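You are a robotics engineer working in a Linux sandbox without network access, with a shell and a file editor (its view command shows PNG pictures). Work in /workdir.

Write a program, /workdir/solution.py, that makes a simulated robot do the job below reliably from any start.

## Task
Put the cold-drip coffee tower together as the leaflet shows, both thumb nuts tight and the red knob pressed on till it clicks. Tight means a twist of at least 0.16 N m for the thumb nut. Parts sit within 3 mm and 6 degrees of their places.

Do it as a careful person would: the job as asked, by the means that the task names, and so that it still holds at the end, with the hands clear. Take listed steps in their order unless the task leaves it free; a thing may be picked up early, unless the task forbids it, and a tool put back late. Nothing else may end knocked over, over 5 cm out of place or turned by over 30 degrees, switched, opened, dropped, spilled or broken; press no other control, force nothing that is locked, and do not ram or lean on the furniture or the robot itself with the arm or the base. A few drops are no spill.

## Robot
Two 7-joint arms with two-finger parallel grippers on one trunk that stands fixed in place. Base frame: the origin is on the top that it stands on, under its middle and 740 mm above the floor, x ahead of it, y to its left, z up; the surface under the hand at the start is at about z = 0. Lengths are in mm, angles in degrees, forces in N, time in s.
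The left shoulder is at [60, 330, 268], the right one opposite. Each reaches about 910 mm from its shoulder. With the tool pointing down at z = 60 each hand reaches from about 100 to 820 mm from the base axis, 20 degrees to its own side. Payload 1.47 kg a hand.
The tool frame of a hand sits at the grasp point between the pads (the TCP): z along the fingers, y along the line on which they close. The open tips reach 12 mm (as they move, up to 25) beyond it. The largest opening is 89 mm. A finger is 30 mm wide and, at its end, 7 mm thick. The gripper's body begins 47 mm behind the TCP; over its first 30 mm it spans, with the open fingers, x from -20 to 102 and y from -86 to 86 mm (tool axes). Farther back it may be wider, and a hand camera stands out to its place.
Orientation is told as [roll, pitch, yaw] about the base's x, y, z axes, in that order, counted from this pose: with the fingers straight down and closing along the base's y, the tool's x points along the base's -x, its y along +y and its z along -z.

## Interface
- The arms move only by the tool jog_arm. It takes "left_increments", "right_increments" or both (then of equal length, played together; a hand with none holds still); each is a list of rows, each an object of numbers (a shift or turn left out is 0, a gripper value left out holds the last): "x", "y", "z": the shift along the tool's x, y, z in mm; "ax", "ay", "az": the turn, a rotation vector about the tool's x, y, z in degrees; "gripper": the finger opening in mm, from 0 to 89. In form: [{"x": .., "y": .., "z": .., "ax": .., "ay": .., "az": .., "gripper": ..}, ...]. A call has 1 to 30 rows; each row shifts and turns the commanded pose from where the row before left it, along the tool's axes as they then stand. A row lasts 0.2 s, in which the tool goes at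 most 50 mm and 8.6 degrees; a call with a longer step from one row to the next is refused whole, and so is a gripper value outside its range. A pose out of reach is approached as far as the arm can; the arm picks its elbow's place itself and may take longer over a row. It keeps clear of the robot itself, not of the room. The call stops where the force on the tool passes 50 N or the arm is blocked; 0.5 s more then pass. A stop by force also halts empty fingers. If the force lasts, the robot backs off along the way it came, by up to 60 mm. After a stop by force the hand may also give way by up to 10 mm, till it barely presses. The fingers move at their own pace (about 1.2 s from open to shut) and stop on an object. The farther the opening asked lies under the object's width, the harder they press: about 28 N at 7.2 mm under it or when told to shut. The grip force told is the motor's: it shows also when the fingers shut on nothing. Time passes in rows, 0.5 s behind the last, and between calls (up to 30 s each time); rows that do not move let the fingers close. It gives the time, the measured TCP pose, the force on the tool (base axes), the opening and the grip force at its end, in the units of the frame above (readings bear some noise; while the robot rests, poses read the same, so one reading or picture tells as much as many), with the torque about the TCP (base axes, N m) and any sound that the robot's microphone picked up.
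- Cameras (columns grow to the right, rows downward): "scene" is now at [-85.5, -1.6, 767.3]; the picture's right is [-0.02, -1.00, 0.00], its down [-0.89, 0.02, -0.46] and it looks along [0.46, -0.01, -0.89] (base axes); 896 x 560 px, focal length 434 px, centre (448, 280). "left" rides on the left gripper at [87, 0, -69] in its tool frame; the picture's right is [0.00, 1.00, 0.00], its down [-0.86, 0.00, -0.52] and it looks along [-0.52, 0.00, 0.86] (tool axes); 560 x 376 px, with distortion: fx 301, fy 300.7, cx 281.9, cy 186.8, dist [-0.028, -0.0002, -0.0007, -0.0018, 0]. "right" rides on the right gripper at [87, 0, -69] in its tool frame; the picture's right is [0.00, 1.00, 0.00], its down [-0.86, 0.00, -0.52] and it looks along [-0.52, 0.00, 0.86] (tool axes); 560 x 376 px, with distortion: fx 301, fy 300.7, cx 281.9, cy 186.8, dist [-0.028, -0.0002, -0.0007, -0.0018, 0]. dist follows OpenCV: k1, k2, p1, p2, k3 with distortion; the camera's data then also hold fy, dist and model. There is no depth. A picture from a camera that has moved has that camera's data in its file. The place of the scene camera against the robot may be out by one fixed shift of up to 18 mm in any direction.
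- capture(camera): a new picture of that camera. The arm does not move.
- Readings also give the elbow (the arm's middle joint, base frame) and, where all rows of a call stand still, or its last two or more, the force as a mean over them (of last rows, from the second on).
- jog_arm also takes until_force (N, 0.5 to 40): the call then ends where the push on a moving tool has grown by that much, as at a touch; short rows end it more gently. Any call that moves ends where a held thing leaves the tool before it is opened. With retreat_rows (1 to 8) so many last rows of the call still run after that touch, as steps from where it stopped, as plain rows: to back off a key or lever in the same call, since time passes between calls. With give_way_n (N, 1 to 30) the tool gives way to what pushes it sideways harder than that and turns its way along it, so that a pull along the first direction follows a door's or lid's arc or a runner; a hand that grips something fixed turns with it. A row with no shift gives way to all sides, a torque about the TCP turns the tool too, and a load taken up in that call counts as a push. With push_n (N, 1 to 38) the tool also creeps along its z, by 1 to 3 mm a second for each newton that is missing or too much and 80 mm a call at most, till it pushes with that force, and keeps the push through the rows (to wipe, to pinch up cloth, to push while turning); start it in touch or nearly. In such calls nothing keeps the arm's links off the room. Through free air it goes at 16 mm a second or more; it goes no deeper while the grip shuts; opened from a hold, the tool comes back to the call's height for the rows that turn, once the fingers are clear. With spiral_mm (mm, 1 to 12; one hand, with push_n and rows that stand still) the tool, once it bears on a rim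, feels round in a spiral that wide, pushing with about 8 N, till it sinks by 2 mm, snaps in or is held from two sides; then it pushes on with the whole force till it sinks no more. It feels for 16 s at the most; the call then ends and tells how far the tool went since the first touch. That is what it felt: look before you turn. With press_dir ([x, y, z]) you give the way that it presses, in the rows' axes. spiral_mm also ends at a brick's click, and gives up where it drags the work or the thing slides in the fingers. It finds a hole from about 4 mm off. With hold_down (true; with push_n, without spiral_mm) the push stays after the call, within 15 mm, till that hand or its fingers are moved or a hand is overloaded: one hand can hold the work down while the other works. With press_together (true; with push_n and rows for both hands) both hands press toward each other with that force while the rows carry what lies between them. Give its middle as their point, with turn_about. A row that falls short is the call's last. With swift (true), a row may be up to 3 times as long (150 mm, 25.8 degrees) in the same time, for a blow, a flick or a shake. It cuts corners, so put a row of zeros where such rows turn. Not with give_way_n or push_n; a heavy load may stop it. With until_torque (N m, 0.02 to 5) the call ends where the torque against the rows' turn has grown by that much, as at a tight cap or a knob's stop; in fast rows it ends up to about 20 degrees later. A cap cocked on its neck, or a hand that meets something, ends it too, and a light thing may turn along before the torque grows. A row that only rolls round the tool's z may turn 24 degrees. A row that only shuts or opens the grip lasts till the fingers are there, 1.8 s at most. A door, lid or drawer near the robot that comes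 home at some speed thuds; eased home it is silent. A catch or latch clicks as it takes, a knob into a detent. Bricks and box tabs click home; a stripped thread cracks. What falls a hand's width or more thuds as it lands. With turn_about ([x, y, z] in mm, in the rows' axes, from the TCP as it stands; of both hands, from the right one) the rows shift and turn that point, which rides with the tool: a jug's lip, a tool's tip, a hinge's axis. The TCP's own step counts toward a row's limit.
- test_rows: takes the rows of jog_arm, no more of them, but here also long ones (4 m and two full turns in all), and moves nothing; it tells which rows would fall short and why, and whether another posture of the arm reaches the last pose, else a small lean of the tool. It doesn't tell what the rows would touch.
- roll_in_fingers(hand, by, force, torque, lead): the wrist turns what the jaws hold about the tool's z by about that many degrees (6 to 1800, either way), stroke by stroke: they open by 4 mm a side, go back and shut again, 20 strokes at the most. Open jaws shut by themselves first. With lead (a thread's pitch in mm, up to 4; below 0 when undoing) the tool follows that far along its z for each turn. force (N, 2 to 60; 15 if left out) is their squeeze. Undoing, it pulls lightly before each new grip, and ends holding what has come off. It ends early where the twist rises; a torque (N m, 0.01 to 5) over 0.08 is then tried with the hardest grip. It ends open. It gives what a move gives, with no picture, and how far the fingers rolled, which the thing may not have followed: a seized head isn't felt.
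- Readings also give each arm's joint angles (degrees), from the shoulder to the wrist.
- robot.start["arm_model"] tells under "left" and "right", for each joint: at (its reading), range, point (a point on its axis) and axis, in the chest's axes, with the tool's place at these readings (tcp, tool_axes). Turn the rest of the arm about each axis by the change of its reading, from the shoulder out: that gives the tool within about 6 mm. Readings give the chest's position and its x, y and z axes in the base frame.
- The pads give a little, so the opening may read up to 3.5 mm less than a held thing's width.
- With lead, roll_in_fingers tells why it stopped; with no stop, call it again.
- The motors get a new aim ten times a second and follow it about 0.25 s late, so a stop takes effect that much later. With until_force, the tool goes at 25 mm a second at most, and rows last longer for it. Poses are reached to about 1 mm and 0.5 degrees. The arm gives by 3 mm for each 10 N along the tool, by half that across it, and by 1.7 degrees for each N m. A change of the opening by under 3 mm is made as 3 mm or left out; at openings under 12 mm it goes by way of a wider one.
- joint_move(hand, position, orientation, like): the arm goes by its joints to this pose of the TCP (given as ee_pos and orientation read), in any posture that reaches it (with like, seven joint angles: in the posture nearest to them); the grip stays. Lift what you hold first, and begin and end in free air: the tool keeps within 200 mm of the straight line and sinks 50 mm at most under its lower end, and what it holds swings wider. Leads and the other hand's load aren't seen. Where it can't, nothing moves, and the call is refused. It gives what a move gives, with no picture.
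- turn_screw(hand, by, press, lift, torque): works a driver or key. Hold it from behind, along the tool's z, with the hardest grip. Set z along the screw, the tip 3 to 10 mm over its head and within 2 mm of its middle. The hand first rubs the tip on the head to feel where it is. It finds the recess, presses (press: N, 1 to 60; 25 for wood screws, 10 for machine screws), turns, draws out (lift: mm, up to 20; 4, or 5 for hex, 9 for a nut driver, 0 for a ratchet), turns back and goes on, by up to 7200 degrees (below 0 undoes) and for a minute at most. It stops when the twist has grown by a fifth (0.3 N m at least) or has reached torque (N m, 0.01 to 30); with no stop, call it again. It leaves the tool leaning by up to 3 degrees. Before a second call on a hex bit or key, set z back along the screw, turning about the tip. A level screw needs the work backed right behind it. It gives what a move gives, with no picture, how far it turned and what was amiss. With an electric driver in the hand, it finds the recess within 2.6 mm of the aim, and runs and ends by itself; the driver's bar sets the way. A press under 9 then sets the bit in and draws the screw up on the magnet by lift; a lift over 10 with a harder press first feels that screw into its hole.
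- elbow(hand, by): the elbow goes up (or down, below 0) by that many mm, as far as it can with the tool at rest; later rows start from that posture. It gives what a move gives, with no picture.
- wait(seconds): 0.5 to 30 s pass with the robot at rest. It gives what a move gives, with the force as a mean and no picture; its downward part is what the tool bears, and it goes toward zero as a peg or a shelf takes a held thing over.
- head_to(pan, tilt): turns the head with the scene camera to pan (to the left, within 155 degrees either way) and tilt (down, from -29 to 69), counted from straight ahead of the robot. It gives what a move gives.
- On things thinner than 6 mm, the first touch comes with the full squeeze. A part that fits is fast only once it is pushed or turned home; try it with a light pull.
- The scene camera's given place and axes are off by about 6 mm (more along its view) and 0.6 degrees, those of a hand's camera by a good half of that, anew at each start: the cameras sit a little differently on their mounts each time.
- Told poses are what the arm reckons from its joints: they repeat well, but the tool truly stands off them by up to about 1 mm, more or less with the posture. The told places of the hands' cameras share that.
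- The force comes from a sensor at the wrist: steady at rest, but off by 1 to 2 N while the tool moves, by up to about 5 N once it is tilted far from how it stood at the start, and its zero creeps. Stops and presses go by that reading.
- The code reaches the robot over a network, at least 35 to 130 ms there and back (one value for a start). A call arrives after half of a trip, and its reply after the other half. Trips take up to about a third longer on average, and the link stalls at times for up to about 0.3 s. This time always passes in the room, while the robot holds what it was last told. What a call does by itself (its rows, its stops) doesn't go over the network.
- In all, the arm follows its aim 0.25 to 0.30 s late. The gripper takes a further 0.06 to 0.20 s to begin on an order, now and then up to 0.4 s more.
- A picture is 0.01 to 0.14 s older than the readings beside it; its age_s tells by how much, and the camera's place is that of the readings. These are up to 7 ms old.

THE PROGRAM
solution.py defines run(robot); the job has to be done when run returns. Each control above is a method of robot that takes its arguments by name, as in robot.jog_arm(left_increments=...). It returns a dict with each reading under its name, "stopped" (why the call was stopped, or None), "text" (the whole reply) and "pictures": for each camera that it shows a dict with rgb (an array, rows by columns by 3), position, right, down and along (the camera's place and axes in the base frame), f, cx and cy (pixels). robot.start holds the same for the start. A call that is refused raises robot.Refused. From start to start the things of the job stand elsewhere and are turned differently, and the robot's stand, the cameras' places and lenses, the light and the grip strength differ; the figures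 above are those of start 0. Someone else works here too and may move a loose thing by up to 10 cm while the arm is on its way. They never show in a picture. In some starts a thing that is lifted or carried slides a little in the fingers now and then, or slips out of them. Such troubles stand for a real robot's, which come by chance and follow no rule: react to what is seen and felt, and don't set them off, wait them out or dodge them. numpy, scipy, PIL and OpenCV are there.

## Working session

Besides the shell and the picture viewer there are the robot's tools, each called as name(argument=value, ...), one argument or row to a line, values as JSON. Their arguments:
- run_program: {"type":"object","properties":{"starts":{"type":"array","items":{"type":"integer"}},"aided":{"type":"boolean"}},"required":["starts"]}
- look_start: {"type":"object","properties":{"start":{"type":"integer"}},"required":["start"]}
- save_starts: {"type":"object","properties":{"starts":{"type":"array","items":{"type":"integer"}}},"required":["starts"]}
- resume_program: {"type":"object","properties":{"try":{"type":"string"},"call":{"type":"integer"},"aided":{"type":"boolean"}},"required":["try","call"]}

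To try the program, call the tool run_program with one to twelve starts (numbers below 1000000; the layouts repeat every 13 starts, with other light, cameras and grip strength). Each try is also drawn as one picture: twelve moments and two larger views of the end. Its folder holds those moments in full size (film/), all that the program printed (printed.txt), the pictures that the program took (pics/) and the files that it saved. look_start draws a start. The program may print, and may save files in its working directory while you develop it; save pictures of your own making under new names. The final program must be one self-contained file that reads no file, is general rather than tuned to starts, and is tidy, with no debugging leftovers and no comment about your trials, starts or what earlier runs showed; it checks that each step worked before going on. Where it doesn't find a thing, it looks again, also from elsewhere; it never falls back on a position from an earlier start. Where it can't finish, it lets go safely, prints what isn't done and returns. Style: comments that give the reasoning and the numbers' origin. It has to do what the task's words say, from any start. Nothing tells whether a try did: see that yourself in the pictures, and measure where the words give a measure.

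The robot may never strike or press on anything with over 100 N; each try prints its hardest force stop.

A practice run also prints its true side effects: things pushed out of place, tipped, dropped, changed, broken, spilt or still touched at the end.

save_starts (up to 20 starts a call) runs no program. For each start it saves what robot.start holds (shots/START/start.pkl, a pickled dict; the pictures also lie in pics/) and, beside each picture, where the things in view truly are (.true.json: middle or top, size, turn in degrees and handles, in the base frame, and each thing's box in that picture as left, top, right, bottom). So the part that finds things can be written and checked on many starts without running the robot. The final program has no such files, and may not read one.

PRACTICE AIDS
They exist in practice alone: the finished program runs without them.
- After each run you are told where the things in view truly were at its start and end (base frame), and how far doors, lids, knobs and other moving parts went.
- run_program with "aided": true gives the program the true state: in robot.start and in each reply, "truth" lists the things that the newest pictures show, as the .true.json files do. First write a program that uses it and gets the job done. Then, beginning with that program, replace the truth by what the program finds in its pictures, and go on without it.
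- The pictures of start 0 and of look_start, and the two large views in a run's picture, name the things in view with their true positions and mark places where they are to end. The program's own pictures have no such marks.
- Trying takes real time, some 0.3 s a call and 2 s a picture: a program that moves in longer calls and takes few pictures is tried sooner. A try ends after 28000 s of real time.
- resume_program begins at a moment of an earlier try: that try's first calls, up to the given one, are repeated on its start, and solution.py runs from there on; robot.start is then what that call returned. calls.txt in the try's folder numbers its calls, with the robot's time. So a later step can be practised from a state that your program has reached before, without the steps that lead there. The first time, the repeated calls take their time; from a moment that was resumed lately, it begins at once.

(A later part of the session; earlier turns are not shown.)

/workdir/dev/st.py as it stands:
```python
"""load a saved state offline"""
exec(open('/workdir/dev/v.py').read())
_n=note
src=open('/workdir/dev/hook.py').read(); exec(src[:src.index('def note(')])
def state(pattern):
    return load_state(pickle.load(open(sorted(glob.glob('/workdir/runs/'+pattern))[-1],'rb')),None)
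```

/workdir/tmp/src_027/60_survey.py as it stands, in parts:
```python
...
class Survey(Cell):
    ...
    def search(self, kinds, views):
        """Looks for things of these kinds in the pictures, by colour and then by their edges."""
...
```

run_program(
  starts=[272,273,274,275,276,277,278,279,280,281,282,283],
  aided=true,
)

```text
start 272: the program ran to its end; ended at 1433 s after 753 calls; force stops 0; side effects: none; picture: runs/028_start272/film.png
truly, at the start (base frame, mm): tower base middle [310.0, 3.0, 109.0], turned 152.0 degrees; glass carafe middle [143.0, 216.0, 31.0], turned 101.0 degrees; drip funnel middle [239.0, -221.0, 9.0], turned 37.0 degrees; walnut shelf middle [467.0, 147.0, 5.0], turned 91.0 degrees; grounds cylinder middle [353.0, 301.0, 29.0], turned -95.0 degrees; stemmed filter middle [240.0, 201.0, 36.0], turned 149.0 degrees; spreader dish middle [330.0, 206.0, 8.0], turned -160.0 degrees; beech shelf middle [319.0, -185.0, 5.0], turned -90.0 degrees; water tank middle [157.0, 37.0, 39.0], turned 80.0 degrees; drip valve middle [450.0, -252.0, 60.0], turned -71.0 degrees; tank lid middle [131.0, -67.0, 8.0], turned 48.0 degrees; thumb nut middle [458.0, -16.0, 9.0], turned 82.0 degrees; thumb nut middle [481.0, 33.0, 9.0], turned -140.0 degrees; valve knob middle [191.0, -300.0, 8.0], turned -88.0 degrees; draining holder middle [437.0, -214.0, 16.0], turned -71.0 degrees; leaflet middle [630.0, 30.0, 133.0], turned -95.0 degrees
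truly, at the end (base frame, mm): tower base middle [310.0, 3.0, 109.0], turned 152.0 degrees; glass carafe middle [309.0, 3.0, 47.0], turned -26.0 degrees; drip funnel middle [309.0, 3.0, 80.0], turned 127.0 degrees; walnut shelf middle [310.0, 3.0, 123.0], turned 152.0 degrees; grounds cylinder middle [311.0, 2.0, 127.0], turned -135.0 degrees; stemmed filter middle [311.0, 2.0, 138.0], turned 139.0 degrees; spreader dish middle [311.0, 1.0, 158.0], turned 158.0 degrees; beech shelf middle [310.0, 3.0, 201.0], turned -28.0 degrees; water tank middle [309.0, 4.0, 225.0], turned 80.0 degrees; drip valve middle [309.0, 5.0, 232.0], turned -32.0 degrees; tank lid middle [309.0, 5.0, 265.0], turned 80.0 degrees; thumb nut middle [361.0, -24.0, 215.0], turned 51.0 degrees; thumb nut middle [259.0, 30.0, 215.0], turned 121.0 degrees; valve knob middle [309.0, 5.0, 284.0], turned -22.0 degrees
At the dish: the dish slipped out of the fingers.
The tower is built, both nuts are tight and the knob has clicked.

start 273: the program ran to its end; ended at 1373 s after 699 calls; force stops 0; side effects: none; picture: runs/028_start273/film.png
truly, at the start (base frame, mm): tower base middle [350.0, 20.0, 109.0], turned -1.0 degrees; glass carafe middle [299.0, 352.0, 31.0], turned 104.0 degrees; drip funnel middle [331.0, -119.0, 9.0], turned -163.0 degrees; walnut shelf middle [419.0, 277.0, 5.0], turned -105.0 degrees; grounds cylinder middle [365.0, 130.0, 29.0], turned -6.0 degrees; stemmed filter middle [88.0, 128.0, 36.0], turned -76.0 degrees; spreader dish middle [197.0, -19.0, 8.0], turned -46.0 degrees; beech shelf middle [294.0, -271.0, 5.0], turned -128.0 degrees; water tank middle [200.0, -283.0, 39.0], turned -125.0 degrees; drip valve middle [416.0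, -207.0, 60.0], turned -115.0 degrees; tank lid middle [171.0, -132.0, 8.0], turned 64.0 degrees; thumb nut middle [152.0, 199.0, 9.0], turned 23.0 degrees; thumb nut middle [527.0, -265.0, 9.0], turned -122.0 degrees; valve knob middle [275.0, 144.0, 8.0], turned -122.0 degrees; draining holder middle [433.0, -171.0, 16.0], turned -115.0 degrees; leaflet middle [655.0, 76.0, 133.0], turned -100.0 degrees
truly, at the end (base frame, mm): tower base middle [350.0, 18.0, 109.0], turned -1.0 degrees; glass carafe middle [350.0, 18.0, 47.0], turned 124.0 degrees; drip funnel middle [350.0, 18.0, 80.0], turned -173.0 degrees; walnut shelf middle [350.0, 18.0, 123.0], turned 179.0 degrees; grounds cylinder middle [349.0, 19.0, 127.0], turned -15.0 degrees; stemmed filter middle [349.0, 19.0, 138.0], turned 96.0 degrees; spreader dish middle [349.0, 19.0, 158.0], turned -45.0 degrees; beech shelf middle [350.0, 18.0, 201.0], turned 179.0 degrees; water tank middle [350.0, 19.0, 225.0], turned -95.0 degrees; drip valve middle [350.0, 19.0, 232.0], turned -85.0 degrees; tank lid middle [350.0, 19.0, 265.0], turned -26.0 degrees; thumb nut middle [292.0, 19.0, 215.0], turned 5.0 degrees; thumb nut middle [408.0, 18.0, 215.0], turned -103.0 degrees; valve knob middle [350.0, 19.0, 284.0], turned -153.0 degrees
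At the knob: the fingers didn't close on the knob.
The tower is built, both nuts are tight and the knob has clicked.

start 274: the program ran to its end; ended at 1280 s after 678 calls; force stops 0; side effects: none; picture: runs/028_start274/film.png
truly, at the start (base frame, mm): tower base middle [331.0, -3.0, 109.0], turned -89.0 degrees; glass carafe middle [375.0, 135.0, 31.0], turned -95.0 degrees; drip funnel middle [470.0, 74.0, 9.0], turned 78.0 degrees; walnut shelf middle [300.0, 274.0, 5.0], turned 107.0 degrees; grounds cylinder middle [462.0, 240.0, 29.0], turned -66.0 degrees; spreader dish middle [213.0, 51.0, 8.0], turned 176.0 degrees; beech shelf middle [312.0, -369.0, 5.0], turned -144.0 degrees; water tank middle [473.0, -104.0, 39.0], turned -95.0 degrees; drip valve middle [386.0, -242.0, 60.0], turned -88.0 degrees; tank lid middle [165.0, -120.0, 8.0], turned 94.0 degrees; thumb nut middle [90.0, 225.0, 9.0], turned 78.0 degrees; thumb nut middle [218.0, 126.0, 9.0], turned 28.0 degrees; valve knob middle [58.0, -201.0, 8.0], turned 75.0 degrees; draining holder middle [385.0, -202.0, 16.0], turned -88.0 degrees; leaflet middle [659.0, 17.0, 133.0], turned -79.0 degrees
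truly, at the end (base frame, mm): tower base middle [331.0, -3.0, 109.0], turned -89.0 degrees; glass carafe middle [331.0, -3.0, 47.0], turned -95.0 degrees; drip funnel middle [331.0, -3.0, 80.0], turned 98.0 degrees; walnut shelf middle [332.0, -3.0, 123.0], turned 91.0 degrees; grounds cylinder middle [332.0, -4.0, 127.0], turned -106.0 degrees; stemmed filter middle [332.0, -5.0, 138.0], turned 120.0 degrees; spreader dish middle [332.0, -4.0, 158.0], turned 156.0 degrees; beech shelf middle [331.0, -3.0, 201.0], turned -89.0 degrees; water tank middle [331.0, -3.0, 225.0], turned -75.0 degrees; drip valve middle [331.0, -2.0, 232.0], turned -58.0 degrees; tank lid middle [331.0, -2.0, 265.0], turned 83.0 degrees; thumb nut middle [331.0, 55.0, 215.0], turned 88.0 degrees; thumb nut middle [332.0, -61.0, 215.0], turned -14.0 degrees; valve knob middle [331.0, -2.0, 284.0], turned 95.0 degrees
The tower is built, both nuts are tight and the knob has clicked.

start 275: the program ran to its end; ended at 1308 s after 693 calls; force stops 0; side effects: none; picture: runs/028_start275/film.png
truly, at the start (base frame, mm): tower base middle [290.0, -49.0, 109.0], turned -78.0 degrees; glass carafe middle [382.0, 110.0, 31.0], turned 47.0 degrees; drip funnel middle [350.0, 250.0, 9.0], turned -114.0 degrees; walnut shelf middle [517.0, 233.0, 5.0], turned 141.0 degrees; grounds cylinder middle [155.0, 163.0, 29.0], turned 25.0 degrees; stemmed filter middle [235.0, 158.0, 36.0], turned -159.0 degrees; spreader dish middle [77.0, -85.0, 8.0], turned 74.0 degrees; beech shelf middle [288.0, -239.0, 5.0], turned -101.0 degrees; water tank middle [239.0, -224.0, 39.0], turned 38.0 degrees; drip valve middle [382.0, -288.0, 60.0], turned -89.0 degrees; tank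 lid middle [126.0, -209.0, 8.0], turned 131.0 degrees; thumb nut middle [436.0, -104.0, 9.0], turned -25.0 degrees; thumb nut middle [235.0, -370.0, 9.0], turned -43.0 degrees; valve knob middle [428.0, -153.0, 8.0], turned -4.0 degrees; draining holder middle [381.0, -248.0, 16.0], turned -89.0 degrees; leaflet middle [619.0, -145.0, 133.0], turned -85.0 degrees
truly, at the end (base frame, mm): tower base middle [291.0, -49.0, 109.0], turned -78.0 degrees; glass carafe middle [290.0, -50.0, 47.0], turned 67.0 degrees; drip funnel middle [290.0, -49.0, 80.0], turned -104.0 degrees; walnut shelf middle [291.0, -50.0, 123.0], turned 102.0 degrees; grounds cylinder middle [292.0, -50.0, 127.0], turned 12.0 degrees; spreader dish middle [292.0, -50.0, 158.0], turned 24.0 degrees; beech shelf middle [291.0, -50.0, 201.0], turned -79.0 degrees; water tank middle [291.0, -50.0, 225.0], turned 29.0 degrees; drip valve middle [291.0, -50.0, 232.0], turned -49.0 degrees; tank lid middle [291.0, -50.0, 265.0], turned 132.0 degrees; thumb nut middle [303.0, -106.0, 215.0], turned -37.0 degrees; thumb nut middle [279.0, 7.0, 215.0], turned 6.0 degrees; valve knob middle [291.0, -50.0, 284.0], turned 16.0 degrees
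The tower is built, both nuts are tight and the knob has clicked.

start 276: the program ran to its end; ended at 1339 s after 648 calls; force stops 0; side effects: none; picture: runs/028_start276/film.png
truly, at the start (base frame, mm): tower base middle [500.0, 71.0, 109.0], turned 55.0 degrees; glass carafe middle [317.0, 186.0, 31.0], turned -153.0 degrees; drip funnel middle [625.0, -135.0, 9.0], turned 82.0 degrees; walnut shelf middle [265.0, -24.0, 5.0], turned -3.0 degrees; grounds cylinder middle [151.0, 60.0, 29.0], turned -113.0 degrees; stemmed filter middle [278.0, -247.0, 36.0], turned 18.0 degrees; spreader dish middle [257.0, 96.0, 8.0], turned 149.0 degrees; beech shelf middle [492.0, -144.0, 5.0], turned -161.0 degrees; water tank middle [777.0, 20.0, 39.0], turned 75.0 degrees; drip valve middle [714.0, 137.0, 60.0], turned -5.0 degrees; tank lid middle [715.0, -79.0, 8.0], turned 116.0 degrees; thumb nut middle [631.0, 6.0, 9.0], turned -94.0 degrees; thumb nut middle [294.0, -113.0, 9.0], turned -120.0 degrees; valve knob middle [618.0, -78.0, 8.0], turned 83.0 degrees; leaflet middle [431.0, 357.0, 133.0], turned -3.0 degrees; draining holder middle [675.0, 140.0, 16.0], turned -5.0 degrees
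truly, at the end (base frame, mm): tower base middle [500.0, 71.0, 109.0], turned 55.0 degrees; glass carafe middle [500.0, 71.0, 47.0], turned -104.0 degrees; drip funnel middle [501.0, 71.0, 80.0], turned 52.0 degrees; walnut shelf middle [500.0, 70.0, 123.0], turned 55.0 degrees; grounds cylinder middle [500.0, 70.0, 127.0], turned -152.0 degrees; stemmed filter middle [501.0, 70.0, 138.0], turned 87.0 degrees; spreader dish middle [501.0, 70.0, 158.0], turned 119.0 degrees; beech shelf middle [500.0, 71.0, 201.0], turned -125.0 degrees; water tank middle [777.0, 20.0, 39.0], turned 75.0 degrees; drip valve middle [714.0, 137.0, 60.0], turned -5.0 degrees; tank lid middle [715.0, -79.0, 8.0], turned 116.0 degrees; thumb nut middle [467.0, 23.0, 215.0], turned -119.0 degrees; thumb nut middle [271.0, -21.0, 12.0], turned -105.0 degrees; valve knob middle [618.0, -78.0, 8.0], turned 83.0 degrees
At the nut: the nut slipped out of the fingers.
At the nut: the right hand fell short.
At the nut: the right hand fell short.
At the nut: the right hand fell short.
At the nut: the right hand fell short.
At the nut: the right hand fell short.
Not done: nut, tank, valve, lid, knob.

start 277: the program ran to its end; ended at 1634 s after 880 calls; force stops 0; side effects: none; picture: runs/028_start277/film.png
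truly, at the start (base frame, mm): tower base middle [220.0, 86.0, 109.0], turned -6.0 degrees; drip funnel middle [385.0, 87.0, 9.0], turned -88.0 degrees; walnut shelf middle [247.0, 260.0, 5.0], turned -86.0 degrees; grounds cylinder middle [248.0, -28.0, 29.0], turned -25.0 degrees; stemmed filter middle [406.0, 279.0, 36.0], turned -65.0 degrees; spreader dish middle [39.0, -117.0, 8.0], turned 175.0 degrees; beech shelf middle [194.0, -142.0, 5.0], turned -173.0 degrees; water tank middle [227.0, -116.0, 49.0], turned 71.0 degrees; drip valve middle [334.0, -170.0, 60.0], turned -90.0 degrees; tank lid middle [248.0, -238.0, 8.0], turned -175.0 degrees; thumb nut middle [402.0, -71.0, 9.0], turned 7.0 degrees; thumb nut middle [165.0, 252.0, 9.0], turned -124.0 degrees; valve knob middle [161.0, -23.0, 8.0], turned -106.0 degrees; leaflet middle [602.0, -49.0, 133.0], turned -82.0 degrees; draining holder middle [333.0, -130.0, 16.0], turned -90.0 degrees
truly, at the end (base frame, mm): tower base middle [220.0, 85.0, 109.0], turned -5.0 degrees; glass carafe middle [220.0, 84.0, 47.0], turned -79.0 degrees; drip funnel middle [220.0, 84.0, 80.0], turned -88.0 degrees; walnut shelf middle [220.0, 85.0, 123.0], turned 175.0 degrees; grounds cylinder middle [220.0, 85.0, 127.0], turned -17.0 degrees; stemmed filter middle [220.0, 85.0, 138.0], turned -96.0 degrees; spreader dish middle [220.0, 85.0, 158.0], turned 122.0 degrees; beech shelf middle [219.0, 85.0, 201.0], turned 175.0 degrees; water tank middle [220.0, 85.0, 225.0], turned 81.0 degrees; drip valve middle [220.0, 85.0, 232.0], turned -53.0 degrees; tank lid middle [219.0, 85.0, 265.0], turned -137.0 degrees; thumb nut middle [277.0, 79.0, 215.0], turned 10.0 degrees; thumb nut middle [162.0, 90.0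, 215.0], turned 169.0 degrees; valve knob middle [220.0, 85.0, 284.0], turned -155.0 degrees
At the walnut: the walnut slipped out of the fingers.
At the walnut: the fingers didn't close on the walnut.
The tower is built, both nuts are tight and the knob has clicked.

start 278: the program ran to its end; ended at 1343 s after 711 calls; force stops 0; side effects: none; picture: runs/028_start278/film.png
truly, at the start (base frame, mm): tower base middle [340.0, 189.0, 109.0], turned -88.0 degrees; drip funnel middle [225.0, 271.0, 9.0], turned 179.0 degrees; walnut shelf middle [464.0, 215.0, 5.0], turned 104.0 degrees; grounds cylinder middle [489.0, 489.0, 29.0], turned -30.0 degrees; stemmed filter middle [370.0, 462.0, 36.0], turned -168.0 degrees; spreader dish middle [288.0, 372.0, 8.0], turned -132.0 degrees; beech shelf middle [287.0, -55.0, 5.0], turned -78.0 degrees; water tank middle [364.0, 364.0, 39.0], turned -112.0 degrees; drip valve middle [388.0, -30.0, 60.0], turned -92.0 degrees; tank lid middle [134.0, -65.0, 8.0], turned -25.0 degrees; thumb nut middle [459.0, 97.0, 9.0], turned 6.0 degrees; thumb nut middle [147.0, 233.0, 9.0], turned -125.0 degrees; valve knob middle [57.0, 129.0, 8.0], turned -98.0 degrees; draining holder middle [389.0, 10.0, 16.0], turned -92.0 degrees; leaflet middle [659.0, 146.0, 133.0], turned -82.0 degrees
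truly, at the end (base frame, mm): tower base middle [340.0, 189.0, 109.0], turned -88.0 degrees; glass carafe middle [340.0, 190.0, 47.0], turned 78.0 degrees; drip funnel middle [341.0, 190.0, 80.0], turned 99.0 degrees; walnut shelf middle [341.0, 189.0, 123.0], turned 92.0 degrees; grounds cylinder middle [341.0, 189.0, 127.0], turned -90.0 degrees; stemmed filter middle [341.0, 188.0, 138.0], turned 143.0 degrees; spreader dish middle [340.0, 188.0, 158.0], turned -121.0 degrees; beech shelf middle [340.0, 189.0, 201.0], turned -88.0 degrees; water tank middle [340.0, 188.0, 225.0], turned -152.0 degrees; drip valve middle [340.0, 189.0, 232.0], turned -72.0 degrees; tank lid middle [340.0, 188.0, 265.0], turned 25.0 degrees; thumb nut middle [342.0, 131.0, 215.0], turned 0.0 degrees; thumb nut middle [338.0, 247.0, 215.0], turned -146.0 degrees; valve knob middle [340.0, 189.0, 284.0], turned -58.0 degrees
The tower is built, both nuts are tight and the knob has clicked.

start 279: the program ran to its end; ended at 1272 s after 649 calls; force stops 0; side effects: none; picture: runs/028_start279/film.png
truly, at the start (base frame, mm): tower base middle [324.0, -57.0, 109.0], turned -90.0 degrees; glass carafe middle [148.0, 113.0, 31.0], turned 1.0 degrees; drip funnel middle [179.0, -4.0, 9.0], turned 138.0 degrees; walnut shelf middle [463.0, 201.0, 5.0], turned -104.0 degrees; grounds cylinder middle [427.0, 65.0, 29.0], turned -97.0 degrees; stemmed filter middle [295.0, 274.0, 36.0], turned -32.0 degrees; spreader dish middle [478.0, -41.0, 8.0], turned 97.0 degrees; beech shelf middle [302.0, -237.0, 5.0], turned -88.0 degrees; water tank middle [461.0, -186.0, 39.0], turned 159.0 degrees; drip valve middle [380.0, -271.0, 60.0], turned -89.0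 degrees; tank lid middle [190.0, -352.0, 8.0], turned -164.0 degrees; thumb nut middle [347.0, -361.0, 9.0], turned -74.0 degrees; thumb nut middle [180.0, -227.0, 9.0], turned 125.0 degrees; valve knob middle [57.0, -76.0, 8.0], turned -73.0 degrees; draining holder middle [380.0, -231.0, 16.0], turned -89.0 degrees; leaflet middle [645.0, -101.0, 133.0], turned -83.0 degrees
truly, at the end (base frame, mm): tower base middle [325.0, -58.0, 109.0], turned -89.0 degrees; glass carafe middle [325.0, -57.0, 47.0], turned 94.0 degrees; drip funnel middle [326.0, -57.0, 80.0], turned 129.0 degrees; walnut shelf middle [325.0, -58.0, 123.0], turned -89.0 degrees; grounds cylinder middle [325.0, -58.0, 127.0], turned -115.0 degrees; stemmed filter middle [325.0, -59.0, 138.0], turned -80.0 degrees; spreader dish middle [325.0, -59.0, 158.0], turned 98.0 degrees; beech shelf middle [325.0, -57.0, 201.0], turned -88.0 degrees; water tank middle [325.0, -58.0, 225.0], turned -169.0 degrees; drip valve middle [325.0, -58.0, 232.0], turned -49.0 degrees; tank lid middle [326.0, -58.0, 265.0], turned -99.0 degrees; thumb nut middle [323.0, 0.0, 215.0], turned -50.0 degrees; thumb nut middle [326.0, -115.0, 215.0], turned 101.0 degrees; valve knob middle [325.0, -58.0, 284.0], turned 29.0 degrees
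The tower is built, both nuts are tight and the knob has clicked.

start 280: the program ran to its end; ended at 1318 s after 687 calls; force stops 0; side effects: none; picture: runs/028_start280/film.png
truly, at the start (base frame, mm): tower base middle [325.0, 50.0, 109.0], turned -90.0 degrees; glass carafe middle [412.0, 215.0, 31.0], turned -36.0 degrees; drip funnel middle [376.0, 380.0, 9.0], turned 98.0 degrees; walnut shelf middle [295.0, 249.0, 5.0], turned -90.0 degrees; grounds cylinder middle [216.0, 259.0, 29.0], turned 172.0 degrees; stemmed filter middle [453.0, 351.0, 36.0], turned 80.0 degrees; spreader dish middle [67.0, 80.0, 8.0], turned 32.0 degrees; beech shelf middle [210.0, -237.0, 5.0], turned -34.0 degrees; water tank middle [174.0, 100.0, 39.0], turned 136.0 degrees; drip valve middle [368.0, -178.0, 60.0], turned -95.0 degrees; tank lid middle [458.0, 20.0, 8.0], turned -92.0 degrees; thumb nut middle [197.0, 10.0, 9.0], turned 165.0 degrees; thumb nut middle [244.0, -75.0, 9.0], turned 31.0 degrees; valve knob middle [93.0, 14.0, 8.0], turned -114.0 degrees; draining holder middle [372.0, -138.0, 16.0], turned -95.0 degrees; leaflet middle [637.0, 37.0, 133.0], turned -97.0 degrees
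truly, at the end (base frame, mm): tower base middle [324.0, 51.0, 109.0], turned -91.0 degrees; glass carafe middle [324.0, 51.0, 47.0], turned -37.0 degrees; drip funnel middle [325.0, 51.0, 80.0], turned 27.0 degrees; walnut shelf middle [324.0, 51.0, 123.0], turned -91.0 degrees; grounds cylinder middle [324.0, 51.0, 127.0], turned 120.0 degrees; stemmed filter middle [324.0, 52.0, 138.0], turned 29.0 degrees; spreader dish middle [324.0, 52.0, 158.0], turned 50.0 degrees; beech shelf middle [324.0, 51.0, 201.0], turned 89.0 degrees; water tank middle [324.0, 52.0, 225.0], turned 116.0 degrees; drip valve middle [324.0, 51.0, 232.0], turned -64.0 degrees; tank lid middle [324.0, 51.0, 265.0], turned -70.0 degrees; thumb nut middle [325.0, 109.0, 215.0], turned 141.0 degrees; thumb nut middle [323.0, -7.0, 215.0], turned 35.0 degrees; valve knob middle [324.0, 51.0, 284.0], turned -93.0 degrees
At the walnut: the fingers didn't close on the walnut.
The tower is built, both nuts are tight and the knob has clicked.

start 281: the program ran to its end; ended at 2082 s after 1026 calls; force stops 0; side effects: none; picture: runs/028_start281/film.png
truly, at the start (base frame, mm): tower base middle [317.0, 15.0, 109.0], turned -91.0 degrees; glass carafe middle [452.0, 232.0, 31.0], turned 10.0 degrees; drip funnel middle [209.0, 115.0, 9.0], turned -105.0 degrees; walnut shelf middle [200.0, 277.0, 5.0], turned -89.0 degrees; grounds cylinder middle [462.0, 16.0, 29.0], turned -2.0 degrees; stemmed filter middle [352.0, 183.0, 36.0], turned -5.0 degrees; spreader dish middle [133.0, 15.0, 8.0], turned 138.0 degrees; beech shelf middle [287.0, -189.0, 5.0], turned 104.0 degrees; water tank middle [457.0, -287.0, 39.0], turned -118.0 degrees; drip valve middle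 [391.0, -209.0, 60.0], turned -91.0 degrees; tank lid middle [145.0, -73.0, 8.0], turned 5.0 degrees; thumb nut middle [140.0, 101.0, 9.0], turned -16.0 degrees; thumb nut middle [43.0, 161.0, 9.0], turned 80.0 degrees; valve knob middle [452.0, 114.0, 8.0], turned 11.0 degrees; draining holder middle [392.0, -169.0, 16.0], turned -91.0 degrees; leaflet middle [638.0, 45.0, 133.0], turned -95.0 degrees
truly, at the end (base frame, mm): tower base middle [318.0, 15.0, 109.0], turned -91.0 degrees; glass carafe middle [318.0, 14.0, 47.0], turned -47.0 degrees; drip funnel middle [319.0, 13.0, 80.0], turned -115.0 degrees; walnut shelf middle [318.0, 15.0, 123.0], turned -91.0 degrees; grounds cylinder middle [318.0, 16.0, 127.0], turned -17.0 degrees; stemmed filter middle [319.0, 16.0, 138.0], turned -17.0 degrees; spreader dish middle [319.0, 16.0, 158.0], turned 137.0 degrees; beech shelf middle [318.0, 15.0, 201.0], turned 89.0 degrees; water tank middle [318.0, 15.0, 225.0], turned -8.0 degrees; drip valve middle [319.0, 15.0, 232.0], turned -61.0 degrees; tank lid middle [318.0, 15.0, 265.0], turned 35.0 degrees; thumb nut middle [316.0, -43.0, 215.0], turned -41.0 degrees; thumb nut middle [319.0, 73.0, 215.0], turned 62.0 degrees; valve knob middle [319.0, 15.0, 284.0], turned -11.0 degrees
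At the walnut: the walnut slipped out of the fingers.
At the walnut: the walnut slipped out of the fingers.
At the walnut: the walnut slipped out of the fingers.
At the cylinder: the cylinder slipped out of the fingers.
At the nut: the nut slipped out of the fingers.
At the tank: the tank slipped out of the fingers.
At the tank: the fingers didn't close on the tank.
The tower is built, both nuts are tight and the knob has clicked.

start 282: the program ran to its end; ended at 1255 s after 680 calls; force stops 0; side effects: none; picture: runs/028_start282/film.png
truly, at the start (base frame, mm): tower base middle [290.0, 0.0, 109.0], turned -75.0 degrees; glass carafe middle [443.0, 50.0, 31.0], turned 20.0 degrees; drip funnel middle [115.0, -44.0, 9.0], turned 168.0 degrees; walnut shelf middle [315.0, 269.0, 5.0], turned 77.0 degrees; grounds cylinder middle [440.0, 208.0, 29.0], turned -143.0 degrees; stemmed filter middle [220.0, 242.0, 36.0], turned -150.0 degrees; spreader dish middle [124.0, 68.0, 8.0], turned -1.0 degrees; beech shelf middle [271.0, -192.0, 5.0], turned -105.0 degrees; water tank middle [121.0, -200.0, 39.0], turned 113.0 degrees; drip valve middle [433.0, -235.0, 60.0], turned -81.0 degrees; tank lid middle [105.0, -147.0, 8.0], turned -138.0 degrees; thumb nut middle [351.0, -323.0, 9.0], turned -159.0 degrees; thumb nut middle [117.0, 122.0, 9.0], turned 9.0 degrees; valve knob middle [397.0, -49.0, 8.0], turned 158.0 degrees; draining holder middle [427.0, -195.0, 16.0], turned -81.0 degrees; leaflet middle [639.0, 82.0, 133.0], turned -95.0 degrees
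truly, at the end (base frame, mm): tower base middle [289.0, 1.0, 109.0], turned -76.0 degrees; glass carafe middle [290.0, 1.0, 47.0], turned 50.0 degrees; drip funnel middle [290.0, 1.0, 80.0], turned -172.0 degrees; walnut shelf middle [290.0, 0.0, 123.0], turned -76.0 degrees; grounds cylinder middle [290.0, 0.0, 127.0], turned 177.0 degrees; spreader dish middle [290.0, -1.0, 158.0], turned -22.0 degrees; beech shelf middle [290.0, 1.0, 201.0], turned -76.0 degrees; water tank middle [290.0, 0.0, 225.0], turned 122.0 degrees; drip valve middle [290.0, 1.0, 232.0], turned -31.0 degrees; tank lid middle [290.0, 1.0, 265.0], turned -157.0 degrees; thumb nut middle [275.0, 57.0, 215.0], turned -117.0 degrees; thumb nut middle [303.0, -56.0, 215.0], turned 2.0 degrees; valve knob middle [290.0, 1.0, 284.0], turned -170.0 degrees
The tower is built, both nuts are tight and the knob has clicked.

start 283: the program ran to its end; ended at 1676 s after 834 calls; force stops 0; side effects: none; picture: runs/028_start283/film.png
truly, at the start (base frame, mm): tower base middle [321.0, 93.0, 109.0], turned -86.0 degrees; glass carafe middle [323.0, 482.0, 31.0], turned -22.0 degrees; drip funnel middle [155.0, 105.0, 9.0], turned -149.0 degrees; walnut shelf middle [218.0, 290.0, 5.0], turned 120.0 degrees; grounds cylinder middle [451.0, 147.0, 29.0], turned 108.0 degrees; stemmed filter middle [48.0, 242.0, 36.0], turned 155.0 degrees; spreader dish middle [425.0, 309.0, 8.0], turned 102.0 degrees; beech shelf middle [249.0, -128.0, 5.0], turned -98.0 degrees; water tank middle [259.0, -85.0, 49.0], turned -33.0 degrees; drip valve middle [412.0, -135.0, 60.0], turned -102.0 degrees; tank lid middle [112.0, -92.0, 8.0], turned -116.0 degrees; thumb nut middle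 [454.0, 75.0, 9.0], turned 53.0 degrees; thumb nut middle [412.0, -218.0, 9.0], turned -68.0 degrees; valve knob middle [207.0, 42.0, 8.0], turned -62.0 degrees; draining holder middle [421.0, -95.0, 16.0], turned -102.0 degrees; leaflet middle [658.0, 75.0, 133.0], turned -87.0 degrees
truly, at the end (base frame, mm): tower base middle [320.0, 90.0, 109.0], turned -87.0 degrees; glass carafe middle [320.0, 89.0, 47.0], turned -173.0 degrees; drip funnel middle [321.0, 89.0, 80.0], turned -150.0 degrees; walnut shelf middle [321.0, 90.0, 123.0], turned 93.0 degrees; grounds cylinder middle [321.0, 90.0, 127.0], turned 114.0 degrees; spreader dish middle [321.0, 90.0, 158.0], turned -134.0 degrees; beech shelf middle [321.0, 90.0, 201.0], turned -87.0 degrees; water tank middle [321.0, 89.0, 225.0], turned -13.0 degrees; drip valve middle [321.0, 89.0, 232.0], turned -72.0 degrees; tank lid middle [321.0, 89.0, 265.0], turned -96.0 degrees; thumb nut middle [323.0, 32.0, 215.0], turned 3.0 degrees; thumb nut middle [317.0, 148.0, 215.0], turned -43.0 degrees; valve knob middle [321.0, 89.0, 284.0], turned -71.0 degrees
At the dish: the dish slipped out of the fingers.
At the nut: the fingers didn't close on the nut.
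The tower is built, both nuts are tight and the knob has clicked.
```

```bash
cd /workdir; sed -n '/STEP 8 0/,$p' runs/028_start276/log.txt | grep -vE "  pose|refined" | cut -c1-170 | head -50; n=$(grep -n "grip_width: [0-9]\.\|grip_width: 1[0-9]\." runs/028_start276/wire.txt | tail -1 | cut -d: -f1); echo $n; ls runs/028_start276/state_08*
```

```text
798 #76 STEP 8 0
798 #76 plan nut left [  0.   0.  24. 300.  44.] 9.58 True
806 #78 hover 0.64 [ 293.38 -112.47   -0.01] -0.00
815 #79 held 0.64 [-0.61  0.01 29.81] -0.11 23.90
820 #79 TROUBLE the nut slipped out of the fingers ['thud']
820 #79 STEP 8 1
889 #84 located nut [ 292.88 -112.27   20.  ] 5 -0.03207135 [ 157.7  -247.2     9.19] 0.00
1044 #99 located nut [ 29.59 -98.82  10.65] 4 1.2337285 [ 29.66 -99.81  11.7 ] 47.14
1044 #99 shove nut right [ 11.4  -76.78  31.22] [  68.86 -124.99   31.22] 160.00 [-0.66  0.24 -0.71]
1088 #99 STEP 8 1
1133 #102 located nut [  87.12 -148.02   20.  ] 3 1.1148086 [  72.13 -141.21   10.2 ] 89.63
1133 #102 plan nut right [-30.     0.    24.    42.75  44.  ] 8.44 False
1161 #105 held 0.50 [-8.19  1.19 28.51] 57.86 22.40
1164 #105 rest [310.   0.   0.] [57.86  0.   24.   40.   44.  ] 9.72 57.86
1170 #105 refused [ 69.1   2.2   4.9 151.4  23.5  13.5  17.8] [ 81.97  22.25   0.01 176.58  36.44 -72.52  13.07]
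1176 #105 TROUBLE the right hand fell short []
1176 #105 STEP 8 2
1201 #105 rest [310.   0.   0.] [57.86  0.   24.   40.   44.  ] 9.72 57.86
1205 #105 refused [ 87.7  16.2 -10.4 142.3  74.8 -65.8 -39.3] [ 81.97  22.25   0.01 176.58  36.44 -72.52  13.07]
1211 #105 TROUBLE the right hand fell short []
1211 #105 STEP 8 3
1236 #105 rest [310.   0.   0.] [57.86  0.   24.   40.   44.  ] 9.72 57.86
1240 #105 refused [ 87.7  16.3 -10.7 142.3  74.7 -65.7 -39. ] [ 81.97  22.25   0.01 176.58  36.44 -72.52  13.07]
1246 #105 TROUBLE the right hand fell short []
1246 #105 STEP 8 4
1272 #105 rest [310.   0.   0.] [57.86  0.   24.   40.   44.  ] 9.72 57.86
1276 #105 refused [ 89.4  16.6 -12.3 142.1  75.3 -65.5 -39.3] [ 81.97  22.25   0.01 176.58  36.44 -72.52  13.07]
1282 #105 TROUBLE the right hand fell short []
1282 #105 STEP 8 5
1307 #105 rest [310.   0.   0.] [57.86  0.   24.   40.   44.  ] 9.72 57.86
1311 #105 refused [ 88.8  16.5 -11.8 142.4  74.7 -65.6 -39. ] [ 81.97  22.25   0.01 176.58  36.44 -72.52  13.07]
1317 #105 TROUBLE the right hand fell short []
1317 #105 rest [310.   0.   0.] [57.86  0.   24.   40.   44.  ] 9.72 57.86
1318 #105 refused [103.   13.1 -21.6 175.9  36.3 -61.2  10.3] [ 81.97  22.25   0.01 176.58  36.44 -72.52  13.07]
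1339 #105 END cpu 262.07
542
runs/028_start276/state_08_call411.pkl
runs/028_start276/state_08t1_call426.pkl
runs/028_start276/state_08t1_call542.pkl
runs/028_start276/state_08t2_call590.pkl
runs/028_start276/state_08t3_call600.pkl
runs/028_start276/state_08t4_call610.pkl
runs/028_start276/state_08t5_call620.pkl
```

```bash
cd /workdir; sed -n '/STEP 8 0/,$p' runs/028_start276/log.txt | head -0; grep -n "t: 116[0-9]\|t: 117[0-9]\|t: 120[0-9]\|t: 121[0-2]" runs/028_start276/wire.txt | python3 -c "
import sys,re
for l in sys.stdin:
    g=lambda k:(re.search('right_'+k+r': (\[[^\]]*\]|\S+)',l) or [0,''])[1]
    print(l[:60],(re.search(r't: (\S+)',l) or [0,''])[1],g('ee_pos'),g('orientation'),g('joint angles'),l.split('->')[1][:200].split('t:')[0])
"; grep -n -i "refus" runs/028_start276/calls.txt | head -3 | cut -c1-600; python3 - <<'E'
exec(open('/workdir/dev/st.py').read())
j=state('028_start276/state_08t2*'); print(j.arms[1].limits)
E
grep -c refused runs/02[2-8]*/log.txt | grep -v ":0"
```

```text
582:wait {'seconds': 0.5} -> t: 1160.6 | left_ee_pos: [268.5 1160.6 [81.1, -133.0, 31.5] [0.0, -29.9, -137.1] [65.8, -4.9, 5.3, 161.0, 17.9, 52.1, 13.5]  
584:jog_arm {'right_increments': 8} -> t: 1163.5 | left_ee_p 1163.5 [108.8, -107.1, 104.2] [0.0, -29.9, -137.1] [62.8, -12.2, 3.9, 151.8, 13.2, 68.8, 15.5]  
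585:jog_arm {'right_increments': 9} -> t: 1167.3 | left_ee_p 1167.3 [117.6, -68.3, 279.4] [0.0, -29.9, -137.1] [64.0, -18.1, 2.2, 126.4, 12.1, 99.4, 22.0]  
586:joint_move {'hand': 'right', 'position': [179.8349404336 1169.8 [180.0, 65.8, 62.7] [-13.3, 7.0, -147.0] [69.1, 2.2, 4.9, 151.4, 23.5, 13.5, 17.8]  
587:jog_arm {'right_increments': 12} -> t: 1173.2 | left_ee_ 1173.2 [256.5, -36.7, 101.6] [-0.1, 58.0, -139.9] [101.3, 23.3, -18.8, 177.6, 33.5, -69.1, 20.2]  
588:jog_arm {'right_increments': 3} -> t: 1174.2 | left_ee_p 1174.2 [256.5, -36.4, 100.2] [-0.2, 58.0, -140.0] [101.1, 23.7, -18.7, 177.5, 33.2, -69.3, 20.5]  
589:jog_arm {'right_increments': 2} -> t: 1175.0 | left_ee_p 1175.0 [256.5, -36.5, 100.3] [-0.2, 58.0, -140.0] [101.1, 23.7, -18.7, 177.5, 33.2, -69.3, 20.5]  
590:jog_arm {'right_increments': 2} -> t: 1175.8 | left_ee_p 1175.8 [256.5, -36.5, 100.3] [-0.2, 58.0, -140.0] [101.1, 23.7, -18.7, 177.5, 33.2, -69.3, 20.5]  
594:jog_arm {'until_force': 8.0, 'right_increments': 22} ->  1200.9 [355.6, 112.6, 524.8] [-0.1, 57.9, -140.0] [97.5, 3.7, -29.7, 74.0, 151.6, -52.3, -144.4]  
595:joint_move {'hand': 'right', 'position': [408.3570225654 1203.1 [408.6, 31.0, 355.8] [29.1, 56.1, -143.4] [89.4, 9.8, -16.6, 108.4, 112.4, -59.6, -91.1]  
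596:joint_move {'hand': 'right', 'position': [389.2653640442 1204.9 [389.1, 11.5, 253.1] [51.0, 66.7, -116.3] [87.7, 16.2, -10.4, 142.3, 74.8, -65.8, -39.3]  
597:jog_arm {'right_increments': 12} -> t: 1208.4 | left_ee_ 1208.4 [256.5, -36.8, 101.6] [0.1, 57.6, -139.9] [100.8, 22.4, -18.0, 177.6, 34.1, -68.2, 19.2]  
598:jog_arm {'right_increments': 3} -> t: 1209.5 | left_ee_p 1209.5 [256.4, -36.8, 100.3] [0.2, 57.7, -139.9] [100.7, 23.1, -17.9, 177.5, 34.0, -68.6, 19.7]  
599:jog_arm {'right_increments': 2} -> t: 1210.3 | left_ee_p 1210.3 [256.3, -36.7, 100.5] [0.1, 57.7, -139.9] [100.7, 23.0, -17.9, 177.5, 34.0, -68.6, 19.6]  
600:jog_arm {'right_increments': 2} -> t: 1211.1 | left_ee_p 1211.1 [256.3, -36.7, 100.4] [0.2, 57.7, -139.9] [100.7, 23.0, -17.9, 177.5, 34.0, -68.6, 19.6]  
[[-171.  171.]
 [-112.  114.]
 [-171.  171.]
 [   1.  177.]
 [-171.  171.]
 [ -91.  174.]
 [-171.  171.]]
runs/028_start276/log.txt:6
runs/028_start283/log.txt:1
```

```bash
cd /workdir; python3 - <<'E'
import re,glob,numpy as np
np.set_printoptions(precision=0,suppress=True,linewidth=170)
rows=[]
for f in sorted(glob.glob('runs/02[2-8]*/wire.txt')):
    J=[]
    for l in open(f):
        for m in re.finditer(r'_joint angles: \[([^\]]*)\]',l): J.append([float(x) for x in m[1].split(',')])
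    J=np.array(J); rows.append(np.r_[J.min(0),J.max(0)])
    if J[:,3].max()>166 or J[:,5].min()<-60 or J[:,5].max()>165: print(f[5:17],J[J[:,3].argmax()],J[J[:,5].argmin()],J[J[:,5].argmax()])
rows=np.array(rows); print(rows[:,:7].min(0),rows[:,7:].max(0)); print(np.sort(rows[:,10]))
E
grep -B3 -A2 refused runs/028_start283/log.txt | cut -c1-200; sed -n 586,588p runs/028_start276/calls.txt | cut -c1-400
```

```text
022_start221 [ 18. -40.   0. 177.   0.  59.  -1.] [ 14. -16.  -0. 175.  -0.  21. -37.] [-51. -30.   1.  90.   0. 120.  -1.]
022_start223 [ 18. -17.  -1. 176.  -1.  21. -60.] [ 18. -17.  -1. 176.  -1.  21. -60.] [-51. -30.   0.  90.   0. 121.  -1.]
022_start224 [-35. -80.  -0. 166.   7.  87. -46.] [ 52.   6.   4. 150.  -2.  24.  60.] [ -1. -30.   1.  90.   0. 120.  -0.]
022_start225 [ 55. -30.   5. 171.   1.  32.  26.] [  6. -19.  -0. 168.   2.  22.  -6.] [ 73.   1.   5.  62. -10. 130. -34.]
022_start226 [-10. -20.  -1. 177.  -0.  23.  -1.] [ 59. -10.   2. 168.   2.  22.   1.] [-51. -30.   1.  90.   0. 120.  -0.]
022_start227 [ 42. -26.   1. 178.  -2.  43.  -6.] [ -7.  -8.   1. 166.   1.  22.   3.] [-51. -30.   0.  90.   0. 120.  -0.]
022_start228 [ 15. -22.   2. 177.  21.  36.  32.] [  30.  -13.   -6.  173.   42.   18. -105.] [-51. -30.   0.  90.   0. 120.  -0.]
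022_start235 [ 62. -19.   2. 176.   2.  23.   2.] [ -8. -12.  -2. 172.  -0.  20. -45.] [-51. -30.   0.  90.   0. 120.  -0.]
024_start225 [ 30. -20.   0. 175. -22.  35. -37.] [  0.   2.  -0. 156.   0.  22. -50.] [-51. -30.   1.  90.   0. 120.  -0.]
024_start227 [ 42. -25.   1. 177.  -2.  43.  -6.] [ -7.  -8.   1. 166.   1.  22.   3.] [-51. -30.   0.  90.   0. 120.  -1.]
024_start244 [ 25. -21.   2. 176. -12.  38. 157.] [ -7. -13.   0. 173.  -1.  20. -87.] [-51. -30.   0.  90.   0. 120.  -0.]
024_start245 [ 50. -19.   2. 176.   2.  22.  -0.] [ 73. -14.   1. 172.   0.  22.   3.] [-11. -17.  -1.  83.  -2. 144.  -2.]
024_start246 [ 35. -39.   1. 177.   1.  42.  -5.] [ -6.  -8.  -0. 166.   0.  22.   4.] [ 65.  27.   5.  31.   9. 135.  40.]
024_start247 [ 18. -40.   0. 177.   0.  58.  -1.] [ 14. -16.  -1. 175.  -0.  21. -39.] [-51. -30.   0.  90.   0. 120.  -0.]
024_start248 [ 62. -19.   2. 176.   2.  23.   2.] [ -8. -12.  -2. 172.  -1.  20. -45.] [-51. -30.   0.  90.   0. 120.  -0.]
024_start249 [ 18. -17.  -1. 176.  -1.  21. -60.] [ 18. -17.  -1. 176.  -1.  21. -60.] [-51. -30.   1.  90.   0. 120.  -0.]
025_start225 [ 54. -17.   0. 177.  -0.  21.  48.] [ 54. -17.   0. 177.  -0.  21.  48.] [-51. -30.   0.  90.   0. 120.  -0.]
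025_start251 [ 55. -18.  -0. 177.  -0.  21.  48.] [-14.  -7.   2. 167.   0.  20.  88.] [-51. -30.   1.  90.   0. 120.  -1.]
025_start252 [-10. -20.  -0. 177.  -0.  23.  -0.] [  56.  -42.    0.  175. -101.   13.  112.] [ 57.  20.   5.  37.  -1. 154.   2.]
025_start253 [ 42. -25.   1. 177.  -2.  42.  -5.] [ 85. -14.   8. 172.   5.  22. 137.] [-51. -30.   0.  90.   0. 120.  -0.]
025_start254 [ 15. -22.   2. 176.  21.  37.  32.] [  29.  -13.   -6.  173.   42.   19. -106.] [-51. -30.   0.  90.   0. 120.  -0.]
025_start255 [ 86. -22.   5. 175.  11.  41.  12.] [ -6.  -7.  -0. 167.  -0.  20.   4.] [-51. -30.   0.  90.   0. 120.  -0.]
025_start256 [ 74. -16.   3. 171.   0.  40.  -3.] [ 12. -11.   2. 171.   1.  20.  90.] [ 59.  43.   1.  40. -18. 122. -36.]
026_start260 [ 52. -24.   3. 177.   3.  42.   2.] [ 14. -15.  -0. 175.  -0.  20. -38.] [-51. -30.   0.  90.   0. 120.  -0.]
026_start261 [ 62. -18.   3. 176.   2.  22.   2.] [ -8. -12.  -1. 172.  -1.  20. -44.] [-51. -30.   0.  90.   0. 120.  -0.]
026_start262 [ 18. -17.  -1. 176.  -1.  21. -61.] [ 18. -17.  -1. 176.  -1.  21. -61.] [-51. -30.   0.  90.   0. 120.  -1.]
026_start264 [ 55. -18.  -0. 177.  -0.  21.  48.] [ 55. -18.  -0. 177.  -0.  21.  48.] [ 35. -28.   3.  90. -12. 128. -55.]
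026_start265 [-10. -21.  -0. 177.  -0.  23.  -0.] [-10. -20.  -0. 177.  -0.  23.  -0.] [ -0. -30.   0.  90.   0. 120.   0.]
026_start267 [ 15. -21.   2. 176.  20.  37.  32.] [  29.  -13.   -5.  173.   42.   19. -105.] [-51. -30.   0.  90.   0. 120.  -0.]
026_start268 [ 86. -22.   4. 176.  11.  41.  12.] [ -6.  -8.  -0. 167.  -0.  20.   4.] [-51. -30.   1.  90.   0. 120.  -1.]
026_start269 [ 74. -16.   4. 171.   0.  40.  -3.] [ 15. -11.  -2. 171.  -1.  20. -89.] [ 43.  18.   4.  39.  -1. 123.   6.]
026_start270 [ 25. -21.   2. 176. -12.  39. 157.] [ -7. -13.  -0. 173.   0.  20. -87.] [ -0. -30.   0.  90.   0. 120.   0.]
026_start271 [ 88. -24.   4. 177.   3.  42.  -1.] [ 72. -14.   2. 172.   1.  22.   2.] [-11. -17.  -1.  83.  -2. 144.  -2.]
027_start266 [ 42. -25.   1. 177.  -2.  43.  -6.] [ 28.  -9.   1. 168.   1.  21. 116.] [-51. -30.   0.  90.   0. 120.  -1.]
028_start272 [ 35. -39.   1. 176.   1.  43.  -6.] [ -6.  -9.   0. 167.  -0.  22.   4.] [-51. -30.   0.  90.   0. 120.  -0.]
028_start273 [ 19. -40.   0. 177.   0.  58.  -1.] [ 15. -15.  -1. 175.  -0.  20. -38.] [-51. -30.   1.  90.   0. 120.  -0.]
028_start274 [ 62. -19.   2. 176.   2.  23.   2.] [ 14. -14.  -1. 174.  -1.  20. -59.] [-51. -30.   1.  90.   0. 120.  -1.]
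028_start275 [ 18. -17.  -1. 176.  -1.  21. -60.] [ 18. -17.  -1. 176.  -1.  21. -60.] [-51. -30.   0.  90.   0. 120.  -1.]
028_start276 [102.  23. -20. 178.  34. -69.  20.] [ 97.  50. -15. 169.  30. -81.  35.] [  0. -30.  -0.  90.  -0. 120.   0.]
028_start277 [ 52. -18.   3. 177.   3.  21.  46.] [ 52. -18.   3. 177.   3.  21.  46.] [-51. -30.   0.  90.   0. 120.  -0.]
028_start278 [ -16.  -18.   -3.  175.   33.   27. -119.] [ 58.   7.   2. 148.  -0.  25.  -0.] [-51. -30.   0.  90.   0. 120.  -0.]
028_start279 [ 42. -25.   1. 177.  -3.  42.  -5.] [ 85. -14.   7. 172.   5.  22. 137.] [ 68.  39.   0.  36.  -2. 135.  -3.]
028_start280 [ 15. -22.   2. 177.  20.  36.  32.] [  29.  -13.   -6.  173.   42.   19. -106.] [-52. -30.   1.  90.   0. 120.  -1.]
028_start281 [ 87. -22.   4. 175.  11.  41.  12.] [  5. -12.   0. 172.   0.  20.   7.] [  0.  -1.  -1.  65.   0. 146.  -0.]
028_start282 [ 74. -16.   4. 171.   0.  40.  -3.] [ 14. -11.   0. 171.  -0.  20.  90.] [ 59.  45.   1.  38. -18. 123. -36.]
028_start283 [ 26. -21.   1. 176. -13.  39. 157.] [ -7.  -7.   1. 167.   1.  21.  63.] [-51. -30.   0.  90.   0. 120.  -0.]
[ -69.  -80.  -58.   26. -149.  -81. -171.] [132.  72.  48. 178. 152. 154. 171.]
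[139. 154. 163. 164. 166. 171. 171. 171. 171. 175. 175. 175. 175. 176. 176. 176. 176. 176. 176. 176. 176. 176. 176. 176. 176. 176. 176. 176. 176. 177. 177. 177. 177.
 177. 177. 177. 177. 177. 177. 177. 177. 177. 177. 177. 177. 177. 177. 177. 178. 178.]
1208 #111 found nut 0.81 [ 460. -200.    0.] 0.00
1208 #111 refined nut 0.59 [ 461.7  -202.68   -0.02] -0.00
1208 #111 plan nut right [ 0.  0. 24. 20. 44.] 9.97 True
1208 #111 refused [-24.9 -30.3  -0.2  90.1   0.  120.3  -0.2] [ 17.58  -4.37   0.   133.16  -0.    51.21  -2.44]
1226 #113 hover 0.65 [ 461.36 -200.95   -0.03] -0.00
1236 #114 held 0.65 [-0.05 -0.12 29.63] -0.18 23.90
586 1169.8 s joint_move
587 1173.2 s jog_arm
588 1174.2 s jog_arm
```

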